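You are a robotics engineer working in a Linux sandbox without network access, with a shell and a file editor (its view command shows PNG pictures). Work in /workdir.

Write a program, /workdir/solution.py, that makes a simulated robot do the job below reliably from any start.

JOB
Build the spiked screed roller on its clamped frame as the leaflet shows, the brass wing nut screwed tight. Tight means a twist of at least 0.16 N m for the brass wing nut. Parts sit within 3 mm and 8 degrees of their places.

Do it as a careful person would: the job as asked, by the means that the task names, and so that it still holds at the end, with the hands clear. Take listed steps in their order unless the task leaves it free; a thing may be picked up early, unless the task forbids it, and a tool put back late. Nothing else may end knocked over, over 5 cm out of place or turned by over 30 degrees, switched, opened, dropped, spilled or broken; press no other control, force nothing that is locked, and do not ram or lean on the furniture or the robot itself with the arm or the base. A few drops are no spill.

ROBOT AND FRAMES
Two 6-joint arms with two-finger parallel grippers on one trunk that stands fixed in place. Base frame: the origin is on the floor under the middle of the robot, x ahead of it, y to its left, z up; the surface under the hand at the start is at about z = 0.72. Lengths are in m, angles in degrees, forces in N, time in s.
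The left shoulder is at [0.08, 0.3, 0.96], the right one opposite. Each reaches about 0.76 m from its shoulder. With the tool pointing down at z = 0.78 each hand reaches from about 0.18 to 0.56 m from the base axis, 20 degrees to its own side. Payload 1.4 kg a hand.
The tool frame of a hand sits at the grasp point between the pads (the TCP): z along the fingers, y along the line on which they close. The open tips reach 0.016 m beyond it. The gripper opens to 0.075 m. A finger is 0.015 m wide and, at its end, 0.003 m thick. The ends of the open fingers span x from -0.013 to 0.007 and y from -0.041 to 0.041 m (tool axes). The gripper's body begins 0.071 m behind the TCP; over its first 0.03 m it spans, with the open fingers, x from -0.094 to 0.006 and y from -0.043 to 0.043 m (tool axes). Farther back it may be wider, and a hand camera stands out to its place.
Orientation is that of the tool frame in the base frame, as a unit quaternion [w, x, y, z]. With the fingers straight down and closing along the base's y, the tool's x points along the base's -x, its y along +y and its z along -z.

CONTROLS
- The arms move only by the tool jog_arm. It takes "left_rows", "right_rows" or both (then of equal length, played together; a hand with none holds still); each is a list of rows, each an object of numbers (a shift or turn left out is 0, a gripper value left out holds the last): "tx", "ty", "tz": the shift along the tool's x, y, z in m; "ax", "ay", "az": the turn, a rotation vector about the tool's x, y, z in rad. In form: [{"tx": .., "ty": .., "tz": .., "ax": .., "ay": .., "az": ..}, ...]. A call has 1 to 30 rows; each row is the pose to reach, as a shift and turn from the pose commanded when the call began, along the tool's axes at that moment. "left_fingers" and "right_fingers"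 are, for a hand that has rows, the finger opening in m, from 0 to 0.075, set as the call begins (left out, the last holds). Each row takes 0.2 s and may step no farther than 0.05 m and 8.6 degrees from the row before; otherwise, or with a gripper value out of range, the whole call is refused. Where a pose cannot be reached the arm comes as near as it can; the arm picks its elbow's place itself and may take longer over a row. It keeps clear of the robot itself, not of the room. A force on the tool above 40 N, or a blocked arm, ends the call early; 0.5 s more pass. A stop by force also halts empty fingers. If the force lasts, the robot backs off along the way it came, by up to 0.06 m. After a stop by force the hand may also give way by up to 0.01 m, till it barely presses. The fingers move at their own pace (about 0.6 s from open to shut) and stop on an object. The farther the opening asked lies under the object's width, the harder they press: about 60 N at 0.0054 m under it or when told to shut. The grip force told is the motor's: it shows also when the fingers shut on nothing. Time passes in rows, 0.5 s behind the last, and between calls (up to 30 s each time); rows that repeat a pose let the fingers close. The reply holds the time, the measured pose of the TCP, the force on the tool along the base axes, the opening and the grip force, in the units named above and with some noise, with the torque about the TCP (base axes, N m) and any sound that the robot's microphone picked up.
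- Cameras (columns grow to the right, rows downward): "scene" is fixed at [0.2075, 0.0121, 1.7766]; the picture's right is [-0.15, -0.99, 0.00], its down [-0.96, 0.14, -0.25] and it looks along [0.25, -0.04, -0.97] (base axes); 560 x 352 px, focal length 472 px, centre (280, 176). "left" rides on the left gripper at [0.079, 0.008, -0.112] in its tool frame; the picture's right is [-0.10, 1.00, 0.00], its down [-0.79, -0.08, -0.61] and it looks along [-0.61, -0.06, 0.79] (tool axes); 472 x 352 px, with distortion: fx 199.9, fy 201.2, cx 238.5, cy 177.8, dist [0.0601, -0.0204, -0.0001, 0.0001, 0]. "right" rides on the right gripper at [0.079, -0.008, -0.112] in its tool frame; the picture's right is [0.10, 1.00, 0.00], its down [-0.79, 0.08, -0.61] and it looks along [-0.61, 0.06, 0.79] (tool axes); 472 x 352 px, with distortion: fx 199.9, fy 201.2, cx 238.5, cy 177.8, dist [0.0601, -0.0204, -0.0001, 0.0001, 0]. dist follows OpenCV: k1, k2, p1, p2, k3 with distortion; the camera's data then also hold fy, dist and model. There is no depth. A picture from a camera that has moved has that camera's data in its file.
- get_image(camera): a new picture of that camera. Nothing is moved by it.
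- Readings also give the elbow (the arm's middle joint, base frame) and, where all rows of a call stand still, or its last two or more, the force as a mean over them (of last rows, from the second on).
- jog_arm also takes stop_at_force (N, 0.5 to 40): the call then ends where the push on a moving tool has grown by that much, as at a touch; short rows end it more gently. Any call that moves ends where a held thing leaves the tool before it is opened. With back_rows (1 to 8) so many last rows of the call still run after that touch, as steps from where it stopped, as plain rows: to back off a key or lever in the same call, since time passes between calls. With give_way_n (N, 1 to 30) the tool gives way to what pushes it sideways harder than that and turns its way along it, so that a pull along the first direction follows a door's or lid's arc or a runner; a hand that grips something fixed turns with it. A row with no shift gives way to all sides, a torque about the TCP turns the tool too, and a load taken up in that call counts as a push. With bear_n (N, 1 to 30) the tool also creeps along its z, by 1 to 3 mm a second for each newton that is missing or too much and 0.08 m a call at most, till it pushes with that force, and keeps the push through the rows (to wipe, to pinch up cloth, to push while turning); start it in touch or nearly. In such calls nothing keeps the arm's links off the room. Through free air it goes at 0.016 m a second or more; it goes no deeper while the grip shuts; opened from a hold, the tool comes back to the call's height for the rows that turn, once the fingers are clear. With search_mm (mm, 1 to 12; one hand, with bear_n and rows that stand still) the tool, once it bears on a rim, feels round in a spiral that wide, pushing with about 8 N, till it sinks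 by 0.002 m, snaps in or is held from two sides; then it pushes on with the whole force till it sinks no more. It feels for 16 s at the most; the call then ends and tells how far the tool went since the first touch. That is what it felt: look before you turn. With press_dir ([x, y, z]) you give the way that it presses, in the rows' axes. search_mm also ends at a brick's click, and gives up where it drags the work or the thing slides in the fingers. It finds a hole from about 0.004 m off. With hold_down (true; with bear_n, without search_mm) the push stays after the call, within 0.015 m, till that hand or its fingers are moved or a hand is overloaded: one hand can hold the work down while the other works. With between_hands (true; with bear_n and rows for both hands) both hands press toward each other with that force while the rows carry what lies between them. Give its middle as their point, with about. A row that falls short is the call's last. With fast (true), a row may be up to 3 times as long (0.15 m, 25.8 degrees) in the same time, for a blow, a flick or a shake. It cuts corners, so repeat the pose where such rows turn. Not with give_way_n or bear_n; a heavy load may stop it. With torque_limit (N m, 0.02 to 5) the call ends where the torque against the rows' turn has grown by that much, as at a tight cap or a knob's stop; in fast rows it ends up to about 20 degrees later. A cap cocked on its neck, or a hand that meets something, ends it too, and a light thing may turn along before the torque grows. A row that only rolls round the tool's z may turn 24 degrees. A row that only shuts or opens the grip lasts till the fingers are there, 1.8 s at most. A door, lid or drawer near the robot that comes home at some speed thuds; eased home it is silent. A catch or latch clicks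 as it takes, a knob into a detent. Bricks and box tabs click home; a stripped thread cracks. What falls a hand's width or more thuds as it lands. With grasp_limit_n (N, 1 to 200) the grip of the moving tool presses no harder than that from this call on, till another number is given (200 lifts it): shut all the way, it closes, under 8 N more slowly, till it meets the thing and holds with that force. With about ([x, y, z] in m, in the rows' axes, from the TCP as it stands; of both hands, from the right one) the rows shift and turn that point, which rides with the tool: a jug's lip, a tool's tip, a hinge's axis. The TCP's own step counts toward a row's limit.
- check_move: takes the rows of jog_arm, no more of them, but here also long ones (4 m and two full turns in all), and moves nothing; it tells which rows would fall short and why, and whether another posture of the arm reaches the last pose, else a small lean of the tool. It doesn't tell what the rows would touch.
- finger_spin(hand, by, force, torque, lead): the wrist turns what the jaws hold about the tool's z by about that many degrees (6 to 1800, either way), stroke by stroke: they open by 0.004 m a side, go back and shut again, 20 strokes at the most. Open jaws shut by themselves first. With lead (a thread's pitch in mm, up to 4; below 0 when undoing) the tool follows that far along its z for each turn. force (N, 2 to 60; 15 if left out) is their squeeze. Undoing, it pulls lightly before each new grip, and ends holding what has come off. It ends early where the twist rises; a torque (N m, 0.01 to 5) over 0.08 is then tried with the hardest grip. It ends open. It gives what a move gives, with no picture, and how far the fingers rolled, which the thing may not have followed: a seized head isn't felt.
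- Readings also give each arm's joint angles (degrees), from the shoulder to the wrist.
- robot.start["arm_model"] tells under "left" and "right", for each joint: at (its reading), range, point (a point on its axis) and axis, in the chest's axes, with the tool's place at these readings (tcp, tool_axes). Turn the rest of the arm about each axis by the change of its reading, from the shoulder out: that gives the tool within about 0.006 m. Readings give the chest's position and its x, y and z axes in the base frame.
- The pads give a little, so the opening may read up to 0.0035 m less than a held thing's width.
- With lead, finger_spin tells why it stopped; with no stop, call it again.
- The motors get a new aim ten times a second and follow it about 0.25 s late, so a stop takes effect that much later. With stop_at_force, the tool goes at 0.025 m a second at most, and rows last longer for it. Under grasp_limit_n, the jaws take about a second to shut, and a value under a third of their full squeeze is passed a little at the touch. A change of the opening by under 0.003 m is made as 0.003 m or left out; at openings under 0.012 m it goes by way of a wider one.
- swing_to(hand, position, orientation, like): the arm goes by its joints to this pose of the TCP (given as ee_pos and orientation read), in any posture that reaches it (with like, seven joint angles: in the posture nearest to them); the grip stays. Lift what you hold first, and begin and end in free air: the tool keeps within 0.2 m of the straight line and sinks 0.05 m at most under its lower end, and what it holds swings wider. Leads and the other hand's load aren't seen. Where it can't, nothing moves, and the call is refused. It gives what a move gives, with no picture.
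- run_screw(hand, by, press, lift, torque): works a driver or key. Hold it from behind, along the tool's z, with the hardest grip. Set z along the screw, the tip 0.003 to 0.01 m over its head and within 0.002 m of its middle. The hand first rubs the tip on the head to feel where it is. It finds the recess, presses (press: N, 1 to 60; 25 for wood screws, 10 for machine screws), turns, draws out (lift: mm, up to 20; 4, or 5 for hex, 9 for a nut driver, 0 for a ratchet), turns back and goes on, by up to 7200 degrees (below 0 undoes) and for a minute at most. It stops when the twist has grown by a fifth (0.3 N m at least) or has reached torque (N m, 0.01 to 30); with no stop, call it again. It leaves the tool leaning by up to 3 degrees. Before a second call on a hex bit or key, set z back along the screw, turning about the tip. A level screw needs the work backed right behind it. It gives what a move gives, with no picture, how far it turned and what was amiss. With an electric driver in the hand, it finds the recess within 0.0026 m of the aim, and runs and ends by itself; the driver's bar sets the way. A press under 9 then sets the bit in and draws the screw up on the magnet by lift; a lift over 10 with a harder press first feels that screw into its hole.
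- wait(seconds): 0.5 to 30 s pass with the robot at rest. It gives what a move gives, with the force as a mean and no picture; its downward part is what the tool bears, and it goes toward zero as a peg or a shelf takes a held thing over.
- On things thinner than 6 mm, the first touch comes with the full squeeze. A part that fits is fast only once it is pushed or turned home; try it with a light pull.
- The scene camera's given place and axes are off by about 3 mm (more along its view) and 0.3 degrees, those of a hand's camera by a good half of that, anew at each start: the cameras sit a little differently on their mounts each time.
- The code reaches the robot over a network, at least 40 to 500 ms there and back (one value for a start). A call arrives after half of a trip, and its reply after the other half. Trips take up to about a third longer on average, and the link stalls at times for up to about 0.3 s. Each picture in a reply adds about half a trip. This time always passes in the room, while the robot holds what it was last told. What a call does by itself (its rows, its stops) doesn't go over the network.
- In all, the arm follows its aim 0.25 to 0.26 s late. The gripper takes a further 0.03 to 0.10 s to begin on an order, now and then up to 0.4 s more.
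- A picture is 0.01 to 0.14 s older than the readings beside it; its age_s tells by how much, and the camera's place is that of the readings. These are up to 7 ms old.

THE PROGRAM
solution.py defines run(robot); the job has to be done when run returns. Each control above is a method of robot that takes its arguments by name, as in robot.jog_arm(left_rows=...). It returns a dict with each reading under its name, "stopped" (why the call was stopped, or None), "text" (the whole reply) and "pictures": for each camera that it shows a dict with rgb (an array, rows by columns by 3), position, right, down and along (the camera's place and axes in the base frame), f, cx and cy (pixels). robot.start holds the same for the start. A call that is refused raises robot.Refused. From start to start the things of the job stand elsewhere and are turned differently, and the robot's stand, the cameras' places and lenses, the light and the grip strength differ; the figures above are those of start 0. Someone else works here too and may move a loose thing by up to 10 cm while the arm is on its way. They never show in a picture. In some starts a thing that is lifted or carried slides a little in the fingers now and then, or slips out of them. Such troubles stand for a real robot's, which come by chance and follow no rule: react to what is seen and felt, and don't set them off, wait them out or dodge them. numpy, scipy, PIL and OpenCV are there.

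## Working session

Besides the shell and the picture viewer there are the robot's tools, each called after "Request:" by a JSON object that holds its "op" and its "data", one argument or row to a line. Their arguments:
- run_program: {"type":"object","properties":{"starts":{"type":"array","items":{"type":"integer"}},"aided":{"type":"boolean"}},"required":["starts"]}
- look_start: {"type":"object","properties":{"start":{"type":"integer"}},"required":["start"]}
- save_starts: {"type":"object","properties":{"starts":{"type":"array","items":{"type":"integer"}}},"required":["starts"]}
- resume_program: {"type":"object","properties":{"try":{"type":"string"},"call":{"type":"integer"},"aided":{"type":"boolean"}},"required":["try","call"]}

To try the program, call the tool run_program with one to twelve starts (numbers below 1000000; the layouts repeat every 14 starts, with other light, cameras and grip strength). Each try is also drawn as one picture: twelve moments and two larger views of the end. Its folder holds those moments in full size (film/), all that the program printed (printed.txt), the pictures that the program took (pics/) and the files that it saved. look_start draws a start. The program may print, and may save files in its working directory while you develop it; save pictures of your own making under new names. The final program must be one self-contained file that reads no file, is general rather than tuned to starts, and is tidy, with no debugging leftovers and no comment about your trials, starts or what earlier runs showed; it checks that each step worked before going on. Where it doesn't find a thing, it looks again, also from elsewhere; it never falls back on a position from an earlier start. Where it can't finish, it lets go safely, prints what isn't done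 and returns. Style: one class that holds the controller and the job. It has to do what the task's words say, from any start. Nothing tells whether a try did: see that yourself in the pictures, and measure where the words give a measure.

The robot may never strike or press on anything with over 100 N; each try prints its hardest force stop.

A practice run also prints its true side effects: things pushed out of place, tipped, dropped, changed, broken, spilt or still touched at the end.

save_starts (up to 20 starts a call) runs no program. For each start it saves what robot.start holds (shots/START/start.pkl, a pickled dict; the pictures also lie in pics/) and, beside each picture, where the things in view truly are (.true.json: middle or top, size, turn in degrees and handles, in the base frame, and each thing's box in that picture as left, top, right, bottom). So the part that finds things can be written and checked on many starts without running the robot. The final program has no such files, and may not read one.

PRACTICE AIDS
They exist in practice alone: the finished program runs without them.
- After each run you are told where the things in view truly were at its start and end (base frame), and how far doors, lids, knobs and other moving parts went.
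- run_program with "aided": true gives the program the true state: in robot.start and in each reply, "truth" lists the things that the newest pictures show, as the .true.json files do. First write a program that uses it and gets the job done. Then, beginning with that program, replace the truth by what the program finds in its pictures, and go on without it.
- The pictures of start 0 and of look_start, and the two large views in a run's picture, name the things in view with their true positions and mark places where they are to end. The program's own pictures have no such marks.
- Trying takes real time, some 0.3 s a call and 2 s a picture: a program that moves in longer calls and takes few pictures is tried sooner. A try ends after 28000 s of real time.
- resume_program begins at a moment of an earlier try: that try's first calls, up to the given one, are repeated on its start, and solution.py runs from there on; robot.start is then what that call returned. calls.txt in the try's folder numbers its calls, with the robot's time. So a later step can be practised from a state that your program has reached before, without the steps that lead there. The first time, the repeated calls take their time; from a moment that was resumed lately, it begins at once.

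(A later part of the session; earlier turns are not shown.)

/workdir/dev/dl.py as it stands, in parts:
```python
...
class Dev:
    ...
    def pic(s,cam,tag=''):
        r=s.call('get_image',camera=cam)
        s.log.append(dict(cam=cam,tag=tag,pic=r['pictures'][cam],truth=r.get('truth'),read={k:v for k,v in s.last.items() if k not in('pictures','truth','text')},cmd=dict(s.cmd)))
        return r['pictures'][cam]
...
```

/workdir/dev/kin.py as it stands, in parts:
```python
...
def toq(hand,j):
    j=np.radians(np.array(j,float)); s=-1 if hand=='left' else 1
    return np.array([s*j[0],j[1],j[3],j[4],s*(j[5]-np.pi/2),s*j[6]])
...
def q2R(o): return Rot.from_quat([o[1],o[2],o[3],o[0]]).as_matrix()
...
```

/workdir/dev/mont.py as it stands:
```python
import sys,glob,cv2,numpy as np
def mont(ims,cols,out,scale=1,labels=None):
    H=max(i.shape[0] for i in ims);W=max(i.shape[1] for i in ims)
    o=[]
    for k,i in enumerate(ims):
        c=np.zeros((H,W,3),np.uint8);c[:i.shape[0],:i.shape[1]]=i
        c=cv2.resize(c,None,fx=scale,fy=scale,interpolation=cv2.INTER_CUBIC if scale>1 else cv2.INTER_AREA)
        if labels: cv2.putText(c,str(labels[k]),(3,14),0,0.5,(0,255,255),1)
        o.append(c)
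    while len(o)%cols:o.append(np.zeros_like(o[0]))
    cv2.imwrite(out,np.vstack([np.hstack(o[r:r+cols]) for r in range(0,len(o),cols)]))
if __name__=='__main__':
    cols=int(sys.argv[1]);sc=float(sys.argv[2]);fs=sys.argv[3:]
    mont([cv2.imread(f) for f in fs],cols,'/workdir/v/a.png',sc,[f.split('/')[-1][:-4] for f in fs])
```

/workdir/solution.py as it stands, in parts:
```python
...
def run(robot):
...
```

View /workdir/v/a.png

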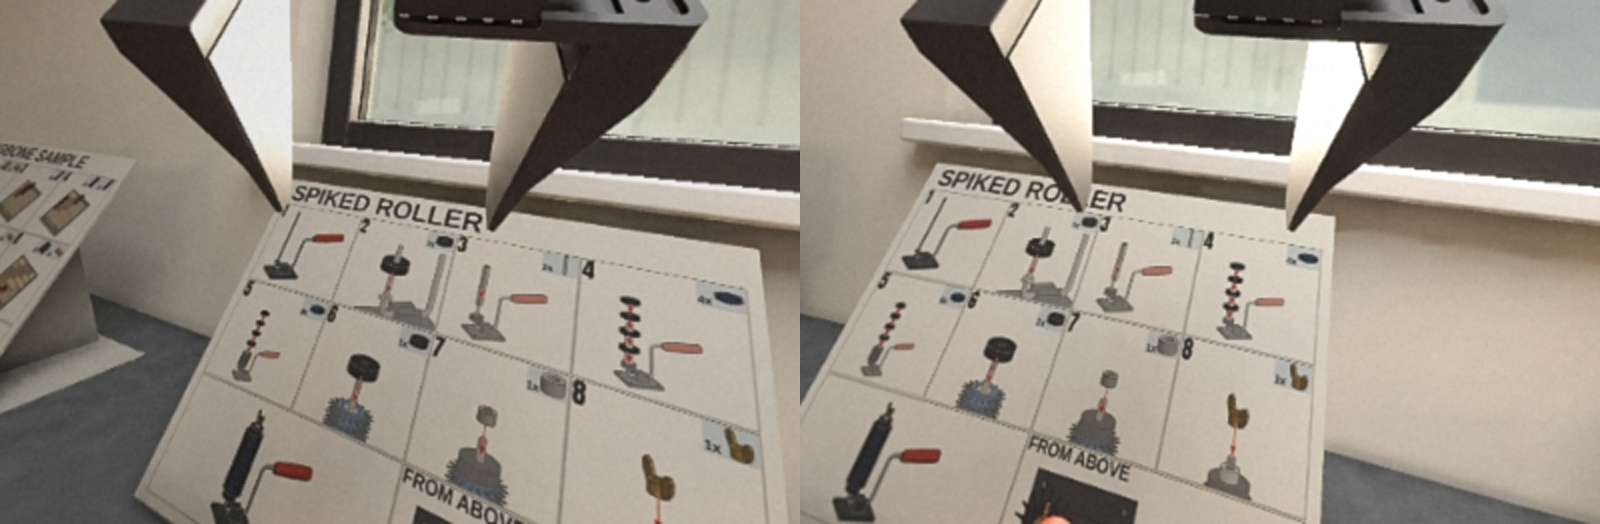

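```bash
cd /workdir
cat > dev/cam.py <<'EOF'
import numpy as np,cv2
from kin import *
class Cam:
    def __init__(s,pic,p=None,R=None):
        s.rgb=pic['rgb'];s.p=np.array(pic['position'],float) if p is None else p
        if R is None:
            R=np.array([pic['right'],pic['down'],pic['along']],float).T;u,_,v=np.linalg.svd(R);R=u@v
        s.R=R;s.f=np.array([pic['f'],pic.get('fy',pic['f'])]);s.c=np.array([pic['cx'],pic['cy']],float)
        s.k=np.array(pic.get('dist',np.zeros(5)),float);s.pic=pic
    def moved(s,p,R): return Cam(s.pic,p,R)
    def proj(s,P):
        v=(np.asarray(P,float)-s.p)@s.R; n=v[...,:2]/np.maximum(v[...,2:],1e-3)
        r2=np.minimum((n**2).sum(-1,keepdims=True),3.0);k=s.k;x,y=n[...,:1],n[...,1:]
        n=n*(1+k[0]*r2+k[1]*r2**2+k[4]*r2**3)+np.concatenate([2*k[2]*x*y+k[3]*(r2+2*x*x),k[2]*(r2+2*y*y)+2*k[3]*x*y],-1)
        return n*s.f+s.c
    def ray(s,uv):
        uv=np.asarray(uv,float);K=np.array([[s.f[0],0,s.c[0]],[0,s.f[1],s.c[1]],[0,0,1]])
        n=cv2.undistortPoints(uv.reshape(-1,1,2),K,s.k).reshape(uv.shape)
        d=np.concatenate([n,np.ones(uv.shape[:-1]+(1,))],-1)@s.R.T
        return d/np.linalg.norm(d,axis=-1,keepdims=True)
    def onz(s,uv,z):
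        d=s.ray(uv);return s.p+d*((z-s.p[2])/d[...,2:])
EOF
cat > dev/cal1.py <<'EOF'
import sys,pickle,itertools;sys.path.insert(0,'/workdir/dev')
from cam import *
from scipy.optimize import least_squares
def chroma(rgb):
    f=rgb.astype(np.float32)+4;return (f[...,2]-f[...,0])/(f[...,2]+f[...,0])
def blobs(cam):
    c=chroma(cam.rgb);c=cv2.GaussianBlur(c,(0,0),0.6)
    m=(c>0.25).astype(np.uint8);m=cv2.morphologyEx(m,cv2.MORPH_CLOSE,np.ones((3,3)))
    out=[]
    for k in cv2.findContours(m,cv2.RETR_EXTERNAL,cv2.CHAIN_APPROX_NONE)[0]:
        if cv2.contourArea(k)<40: continue
        x,y,w,h=cv2.boundingRect(k)
        if x<3 or y<3 or x+w>m.shape[1]-3 or y+h>m.shape[0]-3: continue
        mm=np.zeros_like(m);cv2.drawContours(mm,[k],-1,1,-1)
        ys,xs=np.nonzero(mm);uv=np.c_[xs,ys].astype(float)
        if cam.rgb.shape[1]<500 and (uv[:,1]>185+0*uv[:,0]).any() : continue
        if cam.rgb.shape[1]<500 and ((uv[:,1]>138)&(uv[:,0]>130)&(uv[:,0]<345)).any() : continue
        P=cam.onz(uv,0.728);d=np.linalg.norm(P-cam.p,axis=1);w=d**3
        ctr=(P*w[:,None]).sum(0)/w.sum()
        cov=np.cov((P-ctr)[:,:2].T,aweights=w);ev=np.sqrt(np.linalg.eigvalsh(cov))*2
        if not(0.016<ev[0]<0.034 and ev[1]<0.05) or abs(cam.ray(uv.mean(0))[2])<0.45: continue
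        out.append((cam.proj(ctr),ctr,ev))
    return out
def pnp(cam,P,uv):
    f=lambda x:(cam.moved(cam.p+x[:3],Rot.from_rotvec(x[3:]).as_matrix()@cam.R).proj(P)-uv).ravel()
    r=least_squares(f,np.zeros(6));return r.x,np.sqrt((r.fun**2).mean())
def obs(run):
    L=pickle.load(open(run+'/log.pkl','rb'));O=[]
    T={}
    for l in L:
        for t in l['truth']:
            if t['name']=='spike ring':T[tuple(t['centre'])]=1
    T=np.array(list(T))
    for l in L:
        if l['tag']=='leaf':continue
        cam=Cam(l['pic']);B=blobs(cam)
        if len(B)<3: continue
        C=np.array([b[1] for b in B]);best=None
        for c in C:
            for t in T:
                s=t-c
                if np.linalg.norm(s)>0.07:continue
                D=np.linalg.norm((C+s)[:,None]-T,axis=2);sc=np.minimum(D.min(1),0.035).sum()+0.1*np.linalg.norm(s)
                if best is None or sc<best[0]:best=(sc,D)
        if best is None: continue
        D=best[1];ok=D.min(1)<0.035;idx=D.argmin(1)[ok];uv=np.array([b[0] for b in B])[ok]
        if len(set(idx))<len(idx) or len(idx)<3: continue
        O.append(dict(l=l,cam=cam,idx=idx,uv=uv,h=l['cam']))
    return T,O
if __name__=='__main__':
    T,O=obs(sys.argv[1])
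    np.set_printoptions(precision=1,suppress=True,linewidth=200)
    for o in O[::3]:
        if len(o['idx'])<5: continue
        x,e=pnp(o['cam'],T[o['idx']],o['uv'])
        h=o['h']
        if h=='scene': print(h,x[:3]*1000,np.degrees(x[3:]),e);continue
        rd=o['l']['read'];p=np.array(rd[h+'_ee_pos']);R=q2R(rd[h+'_orientation'])
        dt=x[:3]+np.cross(x[3:],p-o['cam'].p)
        print(h,len(o['idx']),np.degrees(toq(h,rd[h+'_joint angles'])).round(),'tcp',dt*1000,'rot',np.degrees(x[3:]),'tool:',R.T@dt*1000,np.degrees(R.T@x[3:]),round(e,2))
EOF
python3 dev/cal1.py runs/005_start0; python3 dev/cal1.py runs/005_start13
```

```text
scene [19.1 -0.2  6. ] [0.2 1.  0.4] 0.16606557692208487
right 5 [ 45. -18. 108.  54.   3. -14.] tcp [-2.8 -3.3 -3.4] rot [-1.7 -0.1  1.3] tool: [5.5 1.  0.2] [-0.   1.  -1.9] 0.04
right 6 [ 58. -13.  78.  84.  16.  53.] tcp [ 2.1 -4.8  4.3] rot [-2.4  0.4  1.9] tool: [-4.2 -3.6 -3.9] [ 1.1  1.1 -2.6] 0.25
right 5 [ 27.   3.  63.  63.   4. -60.] tcp [ 1.  -2.8 -6.5] rot [-1.3  0.6  1.2] tool: [4.9 3.2 4.1] [-1.1  0.2 -1.5] 0.08
left 5 [-29.  -7.  90.  58. -16.  50.] tcp [  4.7  -1.4 -15.9] rot [ 4.5  3.2 -1.2] tool: [ 1.6 -7.  15. ] [2.5 3.5 3.7] 0.2
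left 6 [-38. -17. 105.  78.  -3.  66.] tcp [  3.2   3.6 -12.8] rot [ 4.8  2.5 -1. ] tool: [ 4.8 -0.8 12.8] [3.6 3.8 1.7] 0.17
left 7 [-11. -20.  91.  66.  -1.  55.] tcp [  8.4  -3.2 -15.5] rot [ 2.6  4.6 -0.7] tool: [ 0.8 -4.6 17.3] [3.6 3.4 1.8] 0.42
scene [10.7  2.9 -6.7] [ 0.   0.2 -0.1] 0.14577775711073923
right 6 [ -4.  22.  60.  82. -24. -33.] tcp [ 0.3 -3.3  6. ] rot [-1.3 -2.4  2.3] tool: [-1.4 -1.7 -6.5] [ 1.1 -0.8 -3.4] 0.12
right 6 [38. 22. 77. 66.  3. 85.] tcp [-2.7  6.3  1.8] rot [-1.1 -2.8  2.9] tool: [ 6.3  2.7 -1.5] [-1.5 -1.8 -3.4] 0.23
right 6 [ 17.  13.  79.  71. -33. -24.] tcp [-3.1 -0.4  1.7] rot [-0.2 -3.5  1.8] tool: [ 1.5  2.7 -1.8] [ 1.2 -1.2 -3.6] 0.08
right 6 [ 58.  12.  75.  62.   8. -52.] tcp [-5.   4.2  2.7] rot [-0.5 -1.9  2.3] tool: [-6.2  2.  -2.8] [ 1.1 -0.2 -2.9] 0.14
right 5 [ 37.   0. 101.  42.   1.  82.] tcp [-5.6  7.6  4.4] rot [-2.  -3.4  2.2] tool: [ 8.9  4.1 -3.7] [-1.3 -1.8 -3.9] 0.22
right 6 [ 24.  10. 103.  40. -27.  60.] tcp [ 2. -2. -1.] rot [ 0.  -3.3  2. ] tool: [-2.8 -1.1  0. ] [-1.2 -1.  -3.5] 0.12
right 6 [ 58. -13.  78.  84.  16.  53.] tcp [-5.4  4.7  8.1] rot [-0.6 -2.2  2.4] tool: [ 0.9  7.2 -8. ] [-0.8 -1.4 -2.9] 0.19
left 5 [ -4.  -9.  70.  76. -20.  33.] tcp [  3.4   1.9 -18. ] rot [ 1.5  4.5 -0.3] tool: [ 6.2 -8.  15.4] [1.6 3.7 2.6] 0.21
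left 5 [-46.   2.  96.  38. -31. -90.] tcp [ 17.3  15.6 -20.7] rot [6.  2.7 0.8] tool: [-12.1  13.7  25.2] [-4.8 -2.1  4. ] 0.16
left 5 [-10.   6.  66.  68. -21.  42.] tcp [  9.7  -1.  -12.3] rot [2.7 5.5 0. ] tool: [-3.  -4.  14.9] [2.3 4.7 3.1] 0.11
left 6 [-44. -29.  86.  84. -16.  84.] tcp [  3.5  -1.4 -22.3] rot [6.1 1.9 0.7] tool: [ -2.8 -11.9  19.1] [4.6 3.3 2.9] 0.26
left 5 [-60. -23. 126.  58. -34.  34.] tcp [16.2 10.3 -0.1] rot [ 6.6  1.6 -0. ] tool: [ 9.6 12.8 10.6] [1.3 5.2 4.2] 0.46
left 5 [-37.  -4.  95.  46. -14. -73.] tcp [ 14.3  12.9 -14. ] rot [4.7 3.7 0.5] tool: [-12.6  10.9  17. ] [-5.6  0.2  2. ] 0.17
left 7 [-11. -20.  91.  66.  -1.  55.] tcp [  0.8  -8.1 -18. ] rot [3.7 4.1 0.9] tool: [ -0.5 -13.5  14.5] [2.3 4.9 1.5] 0.31
```

```bash
cd /workdir; cat > dev/cal2.py <<'EOF'
import sys;sys.path.insert(0,'/workdir/dev')
from cal1 import *
def grav(h,q):
    p,R,F=fk(h,q,True)
    pts=[((F[1][0]+F[2][0])/2,1.2,1),((F[2][0]+F[3][0])/2,1.0,2),(F[4][0],0.5,3),(F[4][0]+0.06*R[:,2],0.8,5)]
    t=np.zeros(6)
    for c,m,last in pts:
        for j in range(last+1): t[j]+=np.cross(c-F[j][0],[0,0,-9.81*m])@F[j][1]
    return t
def fit(run,h,terms,show=True):
    T,O=DATA[run];O=[o for o in O if o['h']==h]
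    L=[l for l in LOGS[run] if l['cam']==h]
    for o in O:
        rd=o['l']['read'];q=toq(h,rd[h+'_joint angles']);o['q']=q;o['g']=grav(h,q)
        i=[k for k,l in enumerate(L) if l['read']['time_s']==rd['time_s']][0]
        qp=toq(h,L[i-1]['read'][h+'_joint angles']);o['dir']=np.sign(q-qp)
        p,R=fk(h,q);o['cp']=R.T@(o['cam'].p-p);o['cR']=R.T@o['cam'].R
    sizes=dict(off=6,cam=6,base=6,comp=6,back=6,gain=6,gs=6,s1=12,link=6)
    sig=dict(off=.1,cam=np.r_[[.002]*3,[.004]*3],base=.02,comp=.05,back=.02,gain=.03,gs=.02,s1=.02,link=.005)
    def split(x):
        d={k:np.zeros(n) for k,n in sizes.items()};i=0
        for k in terms: d[k]=x[i:i+sizes[k]];i+=sizes[k]
        return d,x[i:].reshape(-1,2)
    S=np.concatenate([np.ones(sizes[k])*sig[k] for k in terms]+[np.ones(2*len(T))*0.0003])
    def f(x):
        d,dT=split(x);r=[]
        for o in O:
            q=o['q']+d['off']+d['comp']*o['g']+d['back']*o['dir']+d['gain']*o['q']+d['gs']*np.tanh(o['g']/0.05)+d['s1'][:6]*np.sin(o['q'])+d['s1'][6:]*np.cos(o['q'])
            p,R,F=fk(h,q,True)
            p=p+d['link'][0]*(F[2][0]-F[1][0])/.264+d['link'][1]*(F[3][0]-F[2][0])/.25+d['link'][2]*F[1][1]
            Rb=Rot.from_rotvec(d['base'][3:]).as_matrix();p=BASE[h]+Rb@(p-BASE[h])+d['base'][:3];R=Rb@R
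            c=o['cam'].moved(p+R@(o['cp']+d['cam'][:3]),R@Rot.from_rotvec(d['cam'][3:]).as_matrix()@o['cR'])
            r.append((c.proj((T+np.c_[dT,np.zeros(len(T))])[o['idx']])-o['uv']).ravel())
        return np.r_[np.concatenate(r),0.3*x/S]
    r=least_squares(f,np.zeros(len(S)),x_scale=S,loss='soft_l1',f_scale=0.5,max_nfev=25)
    res=r.fun[:-len(S)];d,_=split(r.x)
    print(run[-7:],h,terms,'n',len(O),len(res),'med %.2f rms %.2f'%(np.median(abs(res))*1.48,np.sqrt(np.mean(np.minimum(res**2,9)))))
    if show:
        for k in terms: print('     ',k,np.round(np.r_[d[k][:3]*1000,np.degrees(d[k][3:])] if k in('cam','base','link') else np.degrees(d[k]) if k!='gain' else d[k]*100,2))
    return d
runs=['runs/005_start0','runs/005_start13']
DATA={r:obs(r) for r in runs};LOGS={r:pickle.load(open(r+'/log.pkl','rb')) for r in runs}
np.set_printoptions(precision=2,suppress=True,linewidth=200)
if __name__=='__main__':
  for r in runs:
    for h in('right','left'):
        fit(r,h,['off','cam'],False)
        fit(r,h,['off','cam','comp'],False)
        fit(r,h,['off','cam','comp','back'],False)
        fit(r,h,['off','cam','comp','back','gain','gs','base'])
EOF
time python3 dev/cal2.py
```

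```text
_start0 right ['off', 'cam'] n 33 298 med 0.45 rms 0.64
_start0 right ['off', 'cam', 'comp'] n 33 298 med 0.47 rms 0.62
_start0 right ['off', 'cam', 'comp', 'back'] n 33 298 med 0.43 rms 0.59
_start0 right ['off', 'cam', 'comp', 'back', 'gain', 'gs', 'base'] n 33 298 med 0.32 rms 0.52
      off [ 0.22  0.76 -0.15 -0.57 -0.07 -1.46]
      cam [ 0.25 -0.18  3.04 -0.07  0.04  0.02]
      comp [ 0.    0.13  0.06  0.86  1.89 -0.  ]
      back [-0.06 -0.01  0.    0.   -0.04  0.05]
      gain [-0.32 -1.    0.27  0.86  0.36 -0.02]
      gs [-0.    0.03 -0.01 -0.05  0.11  0.  ]
      base [ 0.6  -2.36  5.44  0.13 -1.36  0.01]
_start0 left ['off', 'cam'] n 31 248 med 0.98 rms 1.02
_start0 left ['off', 'cam', 'comp'] n 31 248 med 0.78 rms 0.90
_start0 left ['off', 'cam', 'comp', 'back'] n 31 248 med 0.71 rms 0.89
_start0 left ['off', 'cam', 'comp', 'back', 'gain', 'gs', 'base'] n 31 248 med 0.41 rms 0.58
      off [-0.13  3.65 -1.17  1.93 -0.1   1.13]
      cam [-1.2   1.79  1.72  0.02  0.   -0.05]
      comp [ 0.   -0.56  0.49  0.66 -1.99  0.  ]
      back [-0.06 -0.01 -0.02 -0.    0.01  0.02]
      gain [ 0.01  8.28  0.46  1.54 -1.33  0.05]
      gs [-0.    0.14 -0.05  0.14  0.2   0.  ]
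      base [19.71 -1.43  1.19  0.52 -1.5  -0.  ]
start13 right ['off', 'cam'] n 33 334 med 0.50 rms 0.57
start13 right ['off', 'cam', 'comp'] n 33 334 med 0.36 rms 0.49
start13 right ['off', 'cam', 'comp', 'back'] n 33 334 med 0.34 rms 0.48
start13 right ['off', 'cam', 'comp', 'back', 'gain', 'gs', 'base'] n 33 334 med 0.33 rms 0.43
      off [ 0.16 -1.28 -0.43 -2.37  0.33 -2.59]
      cam [-2.04  1.17  0.73 -0.34  0.04 -0.05]
      comp [ 0.    0.21 -0.    0.93  0.7   0.  ]
      back [-0.04 -0.    0.   -0.01 -0.    0.01]
      gain [ 0.36 -0.2   1.08  1.33 -0.18 -0.1 ]
      gs [-0.   -0.05 -0.02 -0.27  0.09  0.  ]
      base [-3.1  -0.53  1.31 -0.2  -0.71  0.01]
start13 left ['off', 'cam'] n 32 292 med 0.86 rms 0.94
start13 left ['off', 'cam', 'comp'] n 32 292 med 0.78 rms 0.85
start13 left ['off', 'cam', 'comp', 'back'] n 32 292 med 0.72 rms 0.80
start13 left ['off', 'cam', 'comp', 'back', 'gain', 'gs', 'base'] n 32 292 med 0.42 rms 0.53
      off [-0.11  1.32  0.72  5.3  -1.55  0.63]
      cam [-3.08 -0.5   2.09  0.1  -0.15  0.02]
      comp [-0.   -0.05 -0.07  0.13 -0.41  0.  ]
      back [-0.07 -0.02 -0.01 -0.01  0.02 -0.03]
      gain [-0.49  0.81 -0.35 -0.74 -0.52  0.1 ]
      gs [-0.    0.05  0.03  0.18  0.16 -0.  ]
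      base [21.65 -3.22 -2.23  0.29 -0.98 -0.  ]
real	0m39.600s
user	1m1.152s
sys	0m0.239s
```

```bash
cd /workdir; cat > /tmp/t.py <<'EOF'
import sys;sys.path.insert(0,'/workdir/dev')
from cal2 import *
for r in runs:
    for h in('left','right'):
        e=[fk(h,toq(h,l['read'][h+'_joint angles']))[0]-l['read'][h+'_ee_pos'] for l in LOGS[r] if l['cam']==h]
        print('fk',np.std(e,0)*1000,np.mean(e,0)*1000)
        fit(r,h,['off','cam','base'])
        fit(r,h,['off','cam','link'])
        fit(r,h,['off','cam','s1'],False)
        fit(r,h,['off','cam','base','link','comp','back'],False)
EOF
python3 /tmp/t.py
```

```text
fk [0.19 0.2  0.24] [ 0.02 -0.   -0.05]
_start0 left ['off', 'cam', 'base'] n 31 248 med 0.54 rms 0.68
      off [-0.18  1.57 -0.5   4.93 -0.1   1.09]
      cam [ 0.18  2.22  0.02  0.04 -0.14 -0.06]
      base [19.56 -2.37 -4.85  0.82 -1.35 -0.01]
_start0 left ['off', 'cam', 'link'] n 31 248 med 0.61 rms 0.76
      off [ 1.23  0.36 -0.72  5.07 -0.38  1.04]
      cam [ 5.25  2.37  5.03  0.02 -0.29 -0.05]
      link [10.22  6.76 -2.62  0.    0.    0.  ]
_start0 left ['off', 'cam', 's1'] n 31 248 med 0.58 rms 0.79
_start0 left ['off', 'cam', 'base', 'link', 'comp', 'back'] n 31 248 med 0.43 rms 0.61
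fk [0.18 0.25 0.29] [ 0.07 -0.01  0.04]
_start0 right ['off', 'cam', 'base'] n 33 298 med 0.36 rms 0.60
      off [ 0.18  0.98 -0.1   0.92 -0.01 -1.38]
      cam [ 1.4  -0.87 -4.63 -0.16 -0.04  0.03]
      base [ 4.13 -0.07 -1.12 -0.28 -0.92  0.01]
_start0 right ['off', 'cam', 'link'] n 33 298 med 0.43 rms 0.64
      off [-0.42  0.42 -0.18  0.98 -0.09 -1.44]
      cam [ 2.47 -1.02 -3.43 -0.16 -0.1   0.03]
      link [ 1.53 -0.24 -0.15  0.    0.   -0.  ]
_start0 right ['off', 'cam', 's1'] n 33 298 med 0.38 rms 0.60
_start0 right ['off', 'cam', 'base', 'link', 'comp', 'back'] n 33 298 med 0.30 rms 0.54
fk [0.18 0.18 0.25] [-0.03  0.06 -0.02]
start13 left ['off', 'cam', 'base'] n 32 292 med 0.53 rms 0.64
      off [ 0.15  0.78  0.1   5.18 -1.49  0.71]
      cam [-0.87  0.41 -1.71  0.18 -0.33 -0.01]
      base [23.66 -6.69 -1.12  0.81 -0.58  0.01]
start13 left ['off', 'cam', 'link'] n 32 292 med 0.72 rms 0.73
      off [ 0.58 -0.33 -0.31  5.38 -1.79  0.69]
      cam [ 4.16  0.86  2.78  0.22 -0.4   0.  ]
      link [10.92  7.2  -2.39  0.   -0.    0.  ]
start13 left ['off', 'cam', 's1'] n 32 292 med 0.73 rms 0.79
start13 left ['off', 'cam', 'base', 'link', 'comp', 'back'] n 32 292 med 0.46 rms 0.59
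fk [0.17 0.25 0.28] [ 0.01 -0.01  0.1 ]
start13 right ['off', 'cam', 'base'] n 33 334 med 0.38 rms 0.53
      off [ 0.27  1.68 -0.84 -1.49  0.35 -2.55]
      cam [-0.73  0.2  -5.77 -0.44 -0.07 -0.02]
      base [-6.14 -1.29  0.58 -0.36 -0.89  0.01]
start13 right ['off', 'cam', 'link'] n 33 334 med 0.43 rms 0.55
      off [ 0.19  0.9  -0.54 -1.43  0.44 -2.62]
      cam [-0.65 -0.6  -6.22 -0.52 -0.15 -0.01]
      link [-2.09 -2.28  1.79 -0.    0.    0.  ]
start13 right ['off', 'cam', 's1'] n 33 334 med 0.35 rms 0.44
start13 right ['off', 'cam', 'base', 'link', 'comp', 'back'] n 33 334 med 0.29 rms 0.45
```

```bash
cd /workdir
cat > dev/sil.py <<'EOF'
import sys;sys.path.insert(0,'/workdir/dev')
from cam import *
from scipy.optimize import least_squares
def circle(r,z,n,a0=0,a1=2*np.pi,end=False):
    a=np.linspace(a0,a1,n,endpoint=end);return np.c_[r*np.cos(a),r*np.sin(a),np.full(n,z)]
def ring_solid(g):
    hub,af,z1,z2,tip,rb,rt,ph1,ph2=g
    w=[]
    for k in range(6):
        a0,a1=np.radians(60*k-30),np.radians(60*k+30)
        w.append(np.vstack([circle(r,z,n,a0,a1,True) for z in(-.008,.008) for r,n in((hub,6),(af/2/np.cos(np.pi/6),2))]))
    s=[]
    for z,ph in((z1,ph1),(z2,ph2)):
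        for k in range(18):
            c=np.vstack([circle(rb,hub-0.001,6),circle(rt,tip,6)])[:,[2,0,1]]+[0,0,z]
            s.append(c@rz(np.radians(20*k+ph)).T)
    return [np.array(w),np.array(s)]
def render(cam,solid,p,R,box,ss=4):
    x0,y0,x1,y1=box;m=np.zeros(((y1-y0)*ss,(x1-x0)*ss),np.uint8)
    for grp in solid:
        uv=np.round(((cam.proj(grp@R.T+p)-[x0,y0]+0.5)*ss-0.5)*16).astype(np.int32)
        for u in uv: cv2.fillConvexPoly(m,cv2.convexHull(u),255,cv2.LINE_8,4)
    return cv2.resize(m.astype(np.float32)/255,(x1-x0,y1-y0),interpolation=cv2.INTER_AREA)
def blue(rgb):
    f=np.log(rgb.astype(np.float32)+10);return f[...,2]-f[...,0]
if __name__=='__main__':
    from mont import mont
    import pickle
    L=pickle.load(open('runs/004_start0/log.pkl','rb'))
    g0=np.array([.018,.021,.004,-.004,.029,.0016,.0005,0,10])
    out=[]
    for li,P,yaw in((7,[0.308,-0.086,.728],174),(5,[0.308,-0.086,.728],174),(7,[0.394,-0.1,.728],-7),(12,[0.394,-0.1,.728],-7)):
        cam=Cam(L[li]['pic']);P=np.array(P);B=blue(cam.rgb)
        c=cam.proj(P);r=int(0.04*200/((P-cam.p)@cam.R[:,2])*1.2)
        box=[max(0,int(c[0])-r),max(0,int(c[1])-r),min(472,int(c[0])+r),int(c[1])+r];I=B[box[1]:box[3],box[0]:box[2]]
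        sc=np.r_[[.001]*3,[.02]*3,[.0005]*5,.0003,.0003,2,2]
        def f(x,s,show=False):
            x=x*sc;g=g0+x[6:]
            m=render(cam,ring_solid(g),P+x[:3],Rot.from_rotvec(x[3:6]).as_matrix()@rz(np.radians(yaw)),box,6)
            m=cv2.GaussianBlur(m,(0,0),np.hypot(s,.7));J=cv2.GaussianBlur(I,(0,0),s)
            A=np.c_[m.ravel(),np.ones(m.size)];co=np.linalg.lstsq(A,J.ravel(),rcond=None)[0]
            if show: return [np.clip((a-co[1])/co[0]*200+20,0,255).astype(np.uint8) for a in(I,(A@co).reshape(I.shape))]
            return np.r_[A@co-J.ravel(),0.03*x/sc,10*(x[10]/sc[10])]
        x=np.zeros(15)
        for s,n in((3,4),(1.5,6),(0.7,15),(0.4,15)):
            for it in range(8):
                r0=f(x,s);J=np.array([(f(x+0.3*e,s)-f(x-0.3*e,s))/0.6 for e in np.eye(15)[:n]]).T
                x[:n]-=np.linalg.lstsq(J,r0,rcond=None)[0]
        print(np.round(np.degrees(x[3:6]*sc[3:6]),1),np.round((g0+x[6:]*sc[6:])*np.r_[[1000]*7,1,1],2))
        out+=[cv2.resize(cv2.cvtColor(a,cv2.COLOR_GRAY2BGR),(330,330),interpolation=cv2.INTER_CUBIC) for a in f(x,0.2,True)]
    mont(out,4,'v/a.png')
EOF
python3 dev/sil.py
```

```text
[ 1.9  0.6 -4.7] [16.62 20.45  2.41 -5.72 29.    2.82 -0.07  2.97 23.12]
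[-1.1 -0.5 -0. ] [17.5  22.66  3.85 -4.95 29.    2.43  0.1  -3.18 -1.01]
[-4.6  2.3  4.7] [15.64 22.04  3.59 -8.14 29.    3.67  0.11 -9.95 -2.41]
[ 1.3 -1.2 -3.9] [18.04 22.05  3.86 -4.22 29.01  2.19  0.62  1.97  2.89]
```

View /workdir/v/a.png

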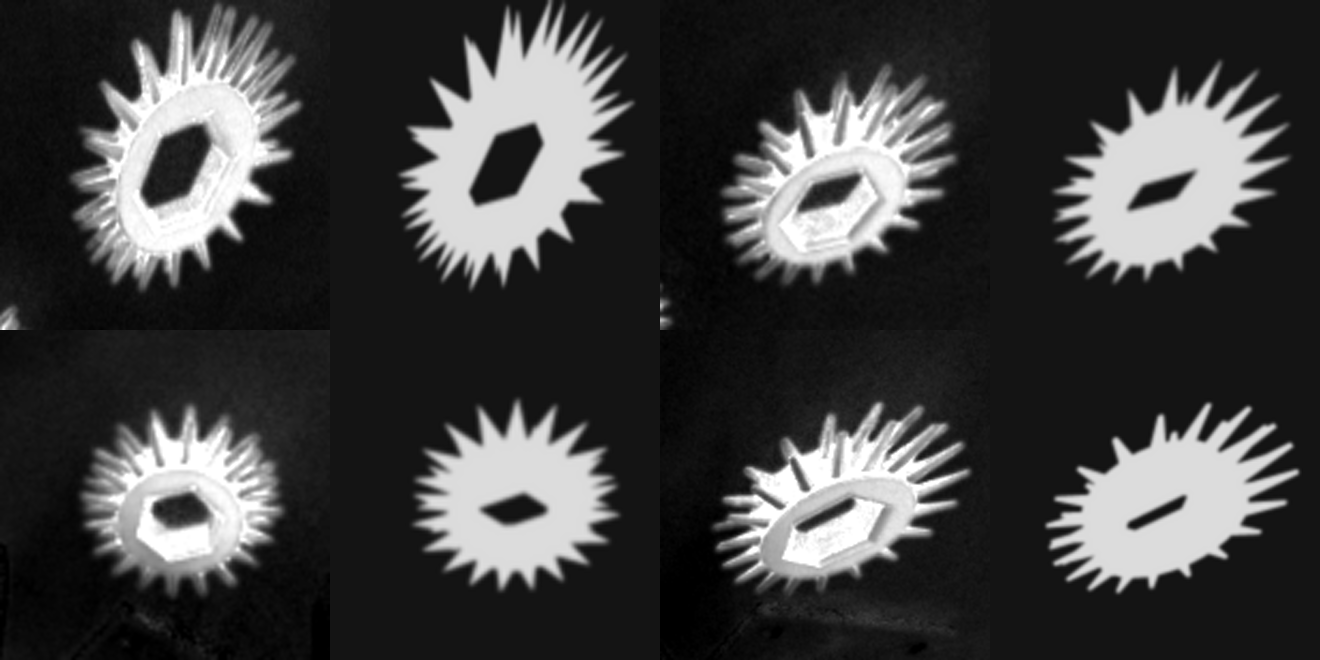

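```bash
cd /workdir; cat > /tmp/t.py <<'EOF'
import sys;sys.path.insert(0,'/workdir/dev')
from sil import *
from mont import mont
import pickle
def ring_solid(g,hexrot):
    hub,af,z1,tip,rb,rt,ch,cd=g
    w=[];k6=1/2/np.cos(np.pi/6)
    for k in range(6):
        a0,a1=np.radians(60*k-30+hexrot),np.radians(60*k+30+hexrot)
        w.append(np.vstack([circle(r,s*z,n,a0,a1,True) for s in(-1,1) for r,n,z in((hub,6,.008),(af*k6,2,.008-cd),((af+2*ch)*k6,2,.008))]))
    s=[]
    for z in(z1,-z1):
        for k in range(18):
            c=np.vstack([circle(rb,hub-0.001,6),circle(rt,tip,6)])[:,[2,0,1]]+[0,0,z]
            s.append(c@rz(np.radians(20*k)).T)
    return [np.array(w),np.array(s)]
L=pickle.load(open('runs/004_start0/log.pkl','rb'))
g0=np.array([.018,.021,.004,.029,.0016,.0006,.001,.002])
out=[]
for hexrot in(0,30):
  for li,P,yaw in((7,[0.308,-0.086,.728],174),(5,[0.308,-0.086,.728],174),(7,[0.394,-0.1,.728],-7),(12,[0.394,-0.1,.728],-7)):
        cam=Cam(L[li]['pic']);P=np.array(P);B=blue(cam.rgb)
        c=cam.proj(P);r=int(0.04*200/((P-cam.p)@cam.R[:,2])*1.2)
        box=[max(0,int(c[0])-r),max(0,int(c[1])-r),min(472,int(c[0])+r),int(c[1])+r];I=B[box[1]:box[3],box[0]:box[2]]
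        lo,hi=np.percentile(I,[30,92]);I=np.clip((I-lo)/(hi-lo)/0.6,0,1)
        sc=np.r_[[.001]*3,[.02]*3,[.0005]*4,.0003,.0003,.0005,.0005]
        def f(x,s,show=False):
            x=x*sc;g=g0+x[6:]
            m=render(cam,ring_solid(g,hexrot),P+x[:3],Rot.from_rotvec(x[3:6]).as_matrix()@rz(np.radians(yaw)),box,6)
            m=cv2.GaussianBlur(m,(0,0),np.hypot(s,.6));J=cv2.GaussianBlur(I,(0,0),s)
            if show: return [np.clip(a*200+20,0,255).astype(np.uint8) for a in(I,m)]
            return np.r_[(m-J).ravel(),0.1*x/sc,10*(x[9]/sc[9])]
        x=np.zeros(14)
        for s,n in((4,3),(1.5,3),(0.7,6),(0.4,14)):
            if s==0.7:
                x[5]=min(np.arange(-9,9,1.),key=lambda a:(f(np.r_[x[:5],a,x[6:]],s)**2).sum())
            for it in range(8):
                r0=f(x,s);J=np.array([(f(x+0.3*e,s)-f(x-0.3*e,s))/0.6 for e in np.eye(14)[:n]]).T
                x[:n]-=np.linalg.lstsq(J,r0,rcond=None)[0]
        print(hexrot,round((r0**2).sum(),1),np.round(np.degrees(x[3:6]*sc[3:6]),1),np.round((g0+x[6:]*sc[6:])*1000,2))
        if hexrot==0: out+=[cv2.resize(cv2.cvtColor(a,cv2.COLOR_GRAY2BGR),(250,250),interpolation=cv2.INTER_CUBIC) for a in f(x,0.2,True)]
mont(out,4,'v/a.png')
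EOF
python3 /tmp/t.py
```

```text
0 125.3 [ 0.5 -0.6 -1.5] [18.26 19.39  3.97 29.    2.71  0.93  1.    1.81]
0 80.0 [ 1.6 -0.9 -1.7] [17.9  19.96  3.79 28.99  2.97  0.7   0.22  2.  ]
0 95.5 [-0.5  0.4 -1.6] [17.74 16.6   3.77 29.    4.1   0.25  1.19  1.96]
0 140.5 [ 1.3 -1.2 -1.6] [18.29 22.22  3.97 28.99  2.41  1.   -0.73  2.  ]
30 154.0 [ 0.4 -0.5 -1.5] [18.23 19.2   3.96 29.    2.73  0.91  0.84  2.36]
30 87.4 [ 1.7 -0.7 -1.6] [1.813e+01 2.019e+01 3.820e+00 2.900e+01 2.940e+00 7.300e-01 2.000e-02
 2.000e+00]
30 101.4 [-0.1  0.2 -1.6] [17.68 16.08  3.69 29.    3.85  0.05  1.25  2.13]
30 161.3 [ 1.3 -1.2 -1.6] [18.34 25.46  3.99 29.01  2.43  1.02 -2.28  2.  ]
```

View /workdir/v/a.png

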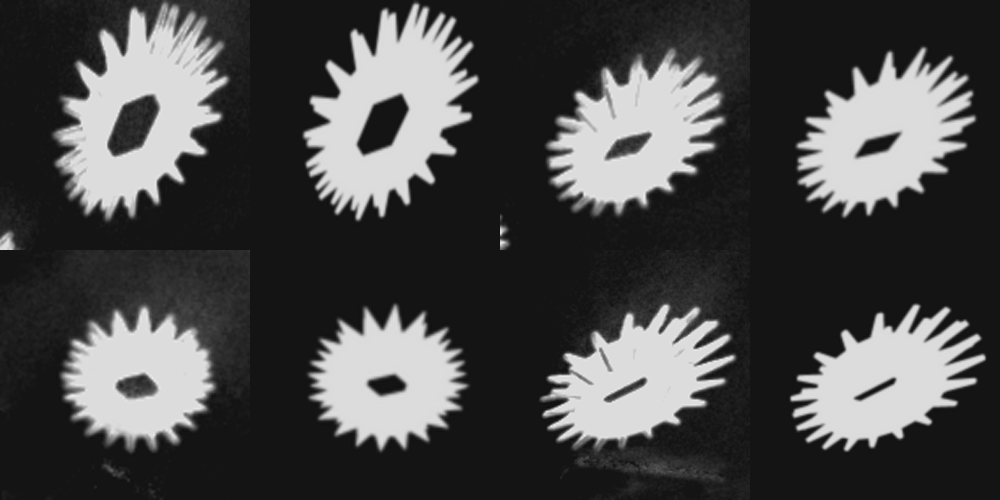

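```bash
cd /workdir; cat > dev/ringfit.py <<'EOF'
import sys;sys.path.insert(0,'/workdir/dev')
from sil import *
def ring_solid():
    hub,af,z1,tip,rb,rt,ch,cd=.018,.0208,.004,.029,.002,.0006,.0012,.002
    w=[];k6=1/2/np.cos(np.pi/6)
    for k in range(6):
        a0,a1=np.radians(60*k-30),np.radians(60*k+30)
        w.append(np.vstack([circle(r,s*z,n,a0,a1,True) for s in(-1,1) for r,n,z in((hub,6,.008),(af*k6,2,.008-cd),((af+2*ch)*k6,2,.008))]))
    s=[]
    for z in(z1,-z1):
        for k in range(18):
            c=np.vstack([circle(rb,hub-0.001,6),circle(rt,tip,6)])[:,[2,0,1]]+[0,0,z]
            s.append(c@rz(np.radians(20*k)).T)
    return [np.array(w),np.array(s)]
RING=ring_solid()
def fit_ring(cam,P,yaw=None,B=None):
    B=blue(cam.rgb) if B is None else B
    uv=cam.proj(P+np.vstack([circle(.036,z,12) for z in(-.01,.01)]))
    lo=np.maximum(np.floor(uv.min(0)-2),0).astype(int);hi=np.minimum(np.ceil(uv.max(0)+3),B.shape[::-1]).astype(int)
    box=[*lo,*hi];I=B[lo[1]:hi[1],lo[0]:hi[0]]
    a,b=np.percentile(I,[30,92]);I=np.clip(((I-a)/(b-a)-0.08)/0.62,0,1)
    d=P-cam.p;rng=np.linalg.norm(d);d/=rng;e1=np.cross(d,cam.R[:,1]);e1/=np.linalg.norm(e1);e2=np.cross(d,e1)
    px=rng/cam.f[0];size=0.029/px
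    E=np.array([e1*px,e2*px,d*rng/size])
    def model(x):
        m=cv2.GaussianBlur(render(cam,RING,P+x[:3]@E,rz(x[3]/size),box,4),(0,0),0.6)
        return np.clip((m-0.08)/0.62,0,1)
    x=np.array([0,0,0,(yaw or 0)*size])
    for s,n,its in((size/6,2,3),(size/12,3,2),(0.6,4,4)):
        J=cv2.GaussianBlur(I,(0,0),s)
        f=lambda x:(cv2.GaussianBlur(model(x),(0,0),s)-J).ravel()
        if n==4 and yaw is None:
            x[3]=min(np.radians(np.arange(0,60,4))*size,key=lambda a:(f(np.r_[x[:3],a])**2).sum())
        A=np.array([(f(x+0.4*e)-f(x-0.4*e))/0.8 for e in np.eye(4)[:n]]).T
        for it in range(its):
            r=f(x);x[:n]-=np.linalg.lstsq(A,r,rcond=None)[0]
    return P+x[:3]@E,x[3]/size,np.sqrt((r**2).sum()/(J**2).sum())
EOF
cat > dev/cal3.py <<'EOF'
import sys;sys.path.insert(0,'/workdir/dev')
import cal2,time
from cal2 import *
from ringfit import fit_ring,blue
for run in runs:
    T,O=DATA[run];t=time.time();E=[];RR=[]
    for o in O:
        cam=o['cam']
        if o['h']!='scene':
            x,e=pnp(cam,T[o['idx']],o['uv']) if len(o['idx'])>3 else (np.zeros(6),0)
            cam=cam.moved(cam.p+x[:3],Rot.from_rotvec(x[3:]).as_matrix()@cam.R)
        B=blue(cam.rgb);uv=[];ok=[]
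        for u,i in zip(o['uv'],o['idx']):
            P,yaw,e=fit_ring(cam,cam.onz(u,0.728),None,B);uv.append(cam.proj(P));E.append(e);ok.append(e<0.16)
            if e<0.16 and len(o['idx'])>4: RR.append(np.linalg.norm(P-cam.p)/np.linalg.norm(T[i]-cam.p))
        o['uv']=np.array(uv)[ok];o['idx']=o['idx'][ok]
    DATA[run]=(T,[o for o in O if len(o['idx'])>1])
    print(time.time()-t,len(E),np.percentile(E,[10,50,80,90,97]),np.percentile(RR,[10,50,90])*100)
pickle.dump(DATA,open('/tmp/cal3.pkl','wb'))
for r in runs:
    for h in('right','left'):
        fit(r,h,['off','cam','base'],False)
        fit(r,h,['off','cam','base','comp'],False)
        fit(r,h,['off','cam','base','comp','back'],False)
        fit(r,h,['off','cam','base','comp','back','gs'])
        fit(r,h,['off','cam','base','comp','back','gs','gain','link','s1'],False)
EOF
python3 dev/cal3.py
```

```text
3.8922297954559326 280 [0.09 0.18 0.22 0.25 0.3 ] [ 99.53 102.42 104.13]
4.671952724456787 320 [0.08 0.18 0.22 0.26 0.29] [100.79 102.61 104.2 ]
_start0 right ['off', 'cam', 'base'] n 21 130 med 0.29 rms 0.31
_start0 right ['off', 'cam', 'base', 'comp'] n 21 130 med 0.24 rms 0.28
_start0 right ['off', 'cam', 'base', 'comp', 'back'] n 21 130 med 0.19 rms 0.20
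_start0 right ['off', 'cam', 'base', 'comp', 'back', 'gs'] n 21 130 med 0.17 rms 0.19
      off [-0.03  0.81 -0.3   0.76 -0.13 -1.34]
      cam [-0.11 -0.74 -0.64 -0.07  0.12  0.02]
      base [ 0.79  0.03 -0.8  -0.02 -1.11 -0.  ]
      comp [-0.    0.03  0.03  0.42  0.61 -0.  ]
      back [-0.08  0.01  0.01 -0.01 -0.05 -0.01]
      gs [-0.    0.03 -0.01  0.07  0.09 -0.  ]
_start0 right ['off', 'cam', 'base', 'comp', 'back', 'gs', 'gain', 'link', 's1'] n 21 130 med 0.14 rms 0.14
_start0 left ['off', 'cam', 'base'] n 6 30 med 0.22 rms 0.22
_start0 left ['off', 'cam', 'base', 'comp'] n 6 30 med 0.21 rms 0.22
_start0 left ['off', 'cam', 'base', 'comp', 'back'] n 6 30 med 0.15 rms 0.16
_start0 left ['off', 'cam', 'base', 'comp', 'back', 'gs'] n 6 30 med 0.11 rms 0.12
      off [ 0.36 -0.76  3.08  2.37  0.    1.34]
      cam [-0.41  0.32  0.19 -0.06  0.01 -0.01]
      base [19.35 -4.11  4.71  0.55 -1.1   0.01]
      comp [-0.    0.08  0.14 -0.45 -0.44 -0.  ]
      back [-0.06  0.03  0.19  0.5  -0.01 -0.06]
      gs [-0.   -0.03  0.12  0.09  0.18 -0.  ]
_start0 left ['off', 'cam', 'base', 'comp', 'back', 'gs', 'gain', 'link', 's1'] n 6 30 med 0.08 rms 0.09
start13 right ['off', 'cam', 'base'] n 28 186 med 0.30 rms 0.38
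start13 right ['off', 'cam', 'base', 'comp'] n 28 186 med 0.23 rms 0.32
start13 right ['off', 'cam', 'base', 'comp', 'back'] n 28 186 med 0.19 rms 0.30
start13 right ['off', 'cam', 'base', 'comp', 'back', 'gs'] n 28 186 med 0.21 rms 0.28
      off [-0.1   0.07 -1.6  -0.59  0.22 -2.64]
      cam [-1.17  1.05  2.06 -0.3  -0.02 -0.04]
      base [-7.96  1.9  -3.46 -0.09 -0.95 -0.  ]
      comp [-0.    0.07  0.16  0.41  1.18  0.  ]
      back [-0.04  0.01  0.01 -0.01 -0.01 -0.  ]
      gs [ 0.    0.   -0.06 -0.1   0.08 -0.  ]
start13 right ['off', 'cam', 'base', 'comp', 'back', 'gs', 'gain', 'link', 's1'] n 28 186 med 0.16 rms 0.19
start13 left ['off', 'cam', 'base'] n 6 26 med 0.13 rms 0.15
start13 left ['off', 'cam', 'base', 'comp'] n 6 26 med 0.09 rms 0.10
start13 left ['off', 'cam', 'base', 'comp', 'back'] n 6 26 med 0.06 rms 0.09
start13 left ['off', 'cam', 'base', 'comp', 'back', 'gs'] n 6 26 med 0.06 rms 0.08
      off [-0.66  0.28  1.13  3.93 -2.11  0.6 ]
      cam [-0.27 -0.28 -0.05  0.05 -0.01  0.01]
      base [24.04  0.22  3.61  0.09  0.11 -0.03]
      comp [ 0.   -0.05  0.04  0.09  0.41 -0.  ]
      back [-0.19 -0.    0.14  0.16  0.13 -0.03]
      gs [-0.    0.01  0.04  0.15  0.38  0.  ]
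start13 left ['off', 'cam', 'base', 'comp', 'back', 'gs', 'gain', 'link', 's1'] n 6 26 med 0.04 rms 0.07
```

```bash
cd /workdir; cat > /tmp/t.py <<'EOF'
import sys;sys.path.insert(0,'/workdir/dev')
from ringfit import *
from mont import mont
import pickle,json
out=[];lab=[]
for s in range(14):
    d=pickle.load(open(f'shots/{s}/start.pkl','rb'))
    for c in('left','scene'):
        T=[t for t in json.load(open(f'shots/{s}/pics/000_{c}.true.json'))['things'] if t['name']=='spike ring' and t['box'][1]>5 and t['box'][0]>5 and (c=='scene' or t['box'][3]<150)]
        if not T: continue
        t=max(T,key=lambda t:t['box'][2]-t['box'][0]);b=t['box'];x,y=(b[0]+b[2])//2,(b[1]+b[3])//2;r=int((b[2]-b[0])*0.65)
        im=cv2.copyMakeBorder(d['pictures'][c]['rgb'],60,60,60,60,1)[y+60-r:y+60+r,x+60-r:x+60+r]
        B=np.clip(blue(im)*130+60,0,255).astype(np.uint8)
        out+=[cv2.resize(a,(140,140),interpolation=cv2.INTER_CUBIC) for a in(im[...,::-1],cv2.cvtColor(B,cv2.COLOR_GRAY2BGR))];lab+=[f'{s}{c[0]}','']
mont(out[:50],10,'v/a.png',1,lab)
EOF
python3 /tmp/t.py
```

```text
Traceback (most recent call last):
  File "/tmp/t.py", line 9, in <module>
    T=[t for t in json.load(open(f'shots/{s}/pics/000_{c}.true.json'))['things'] if t['name']=='spike ring' and t['box'][1]>5 and t['box'][0]>5 and (c=='scene' or t['box'][3]<150)]
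                                                                                                                ~^^^^^^^
KeyError: 'box'
```

View /workdir/v/a.png

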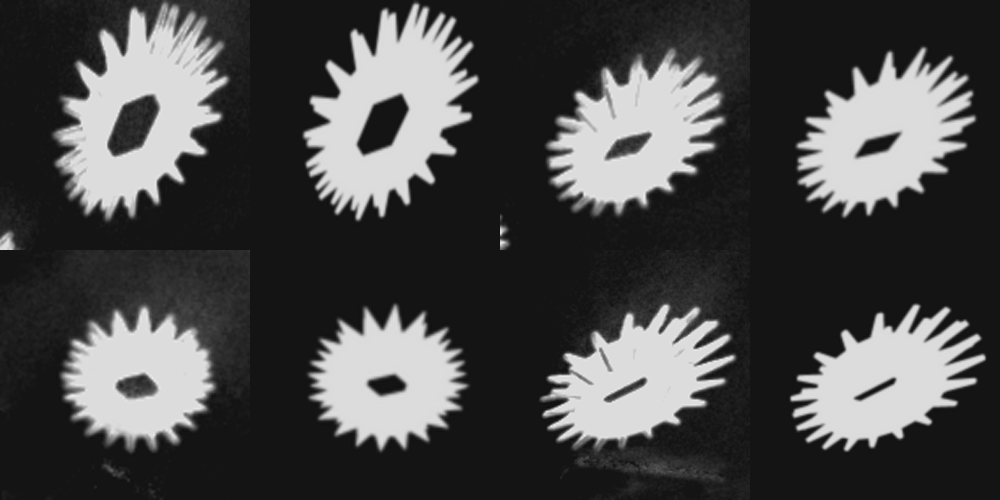

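```bash
cd /workdir; sed -i "s/if t\['name'\]=='spike ring' and/if t['name']=='spike ring' and 'box' in t and/" /tmp/t.py; python3 /tmp/t.py
```

```text
(no output)
```

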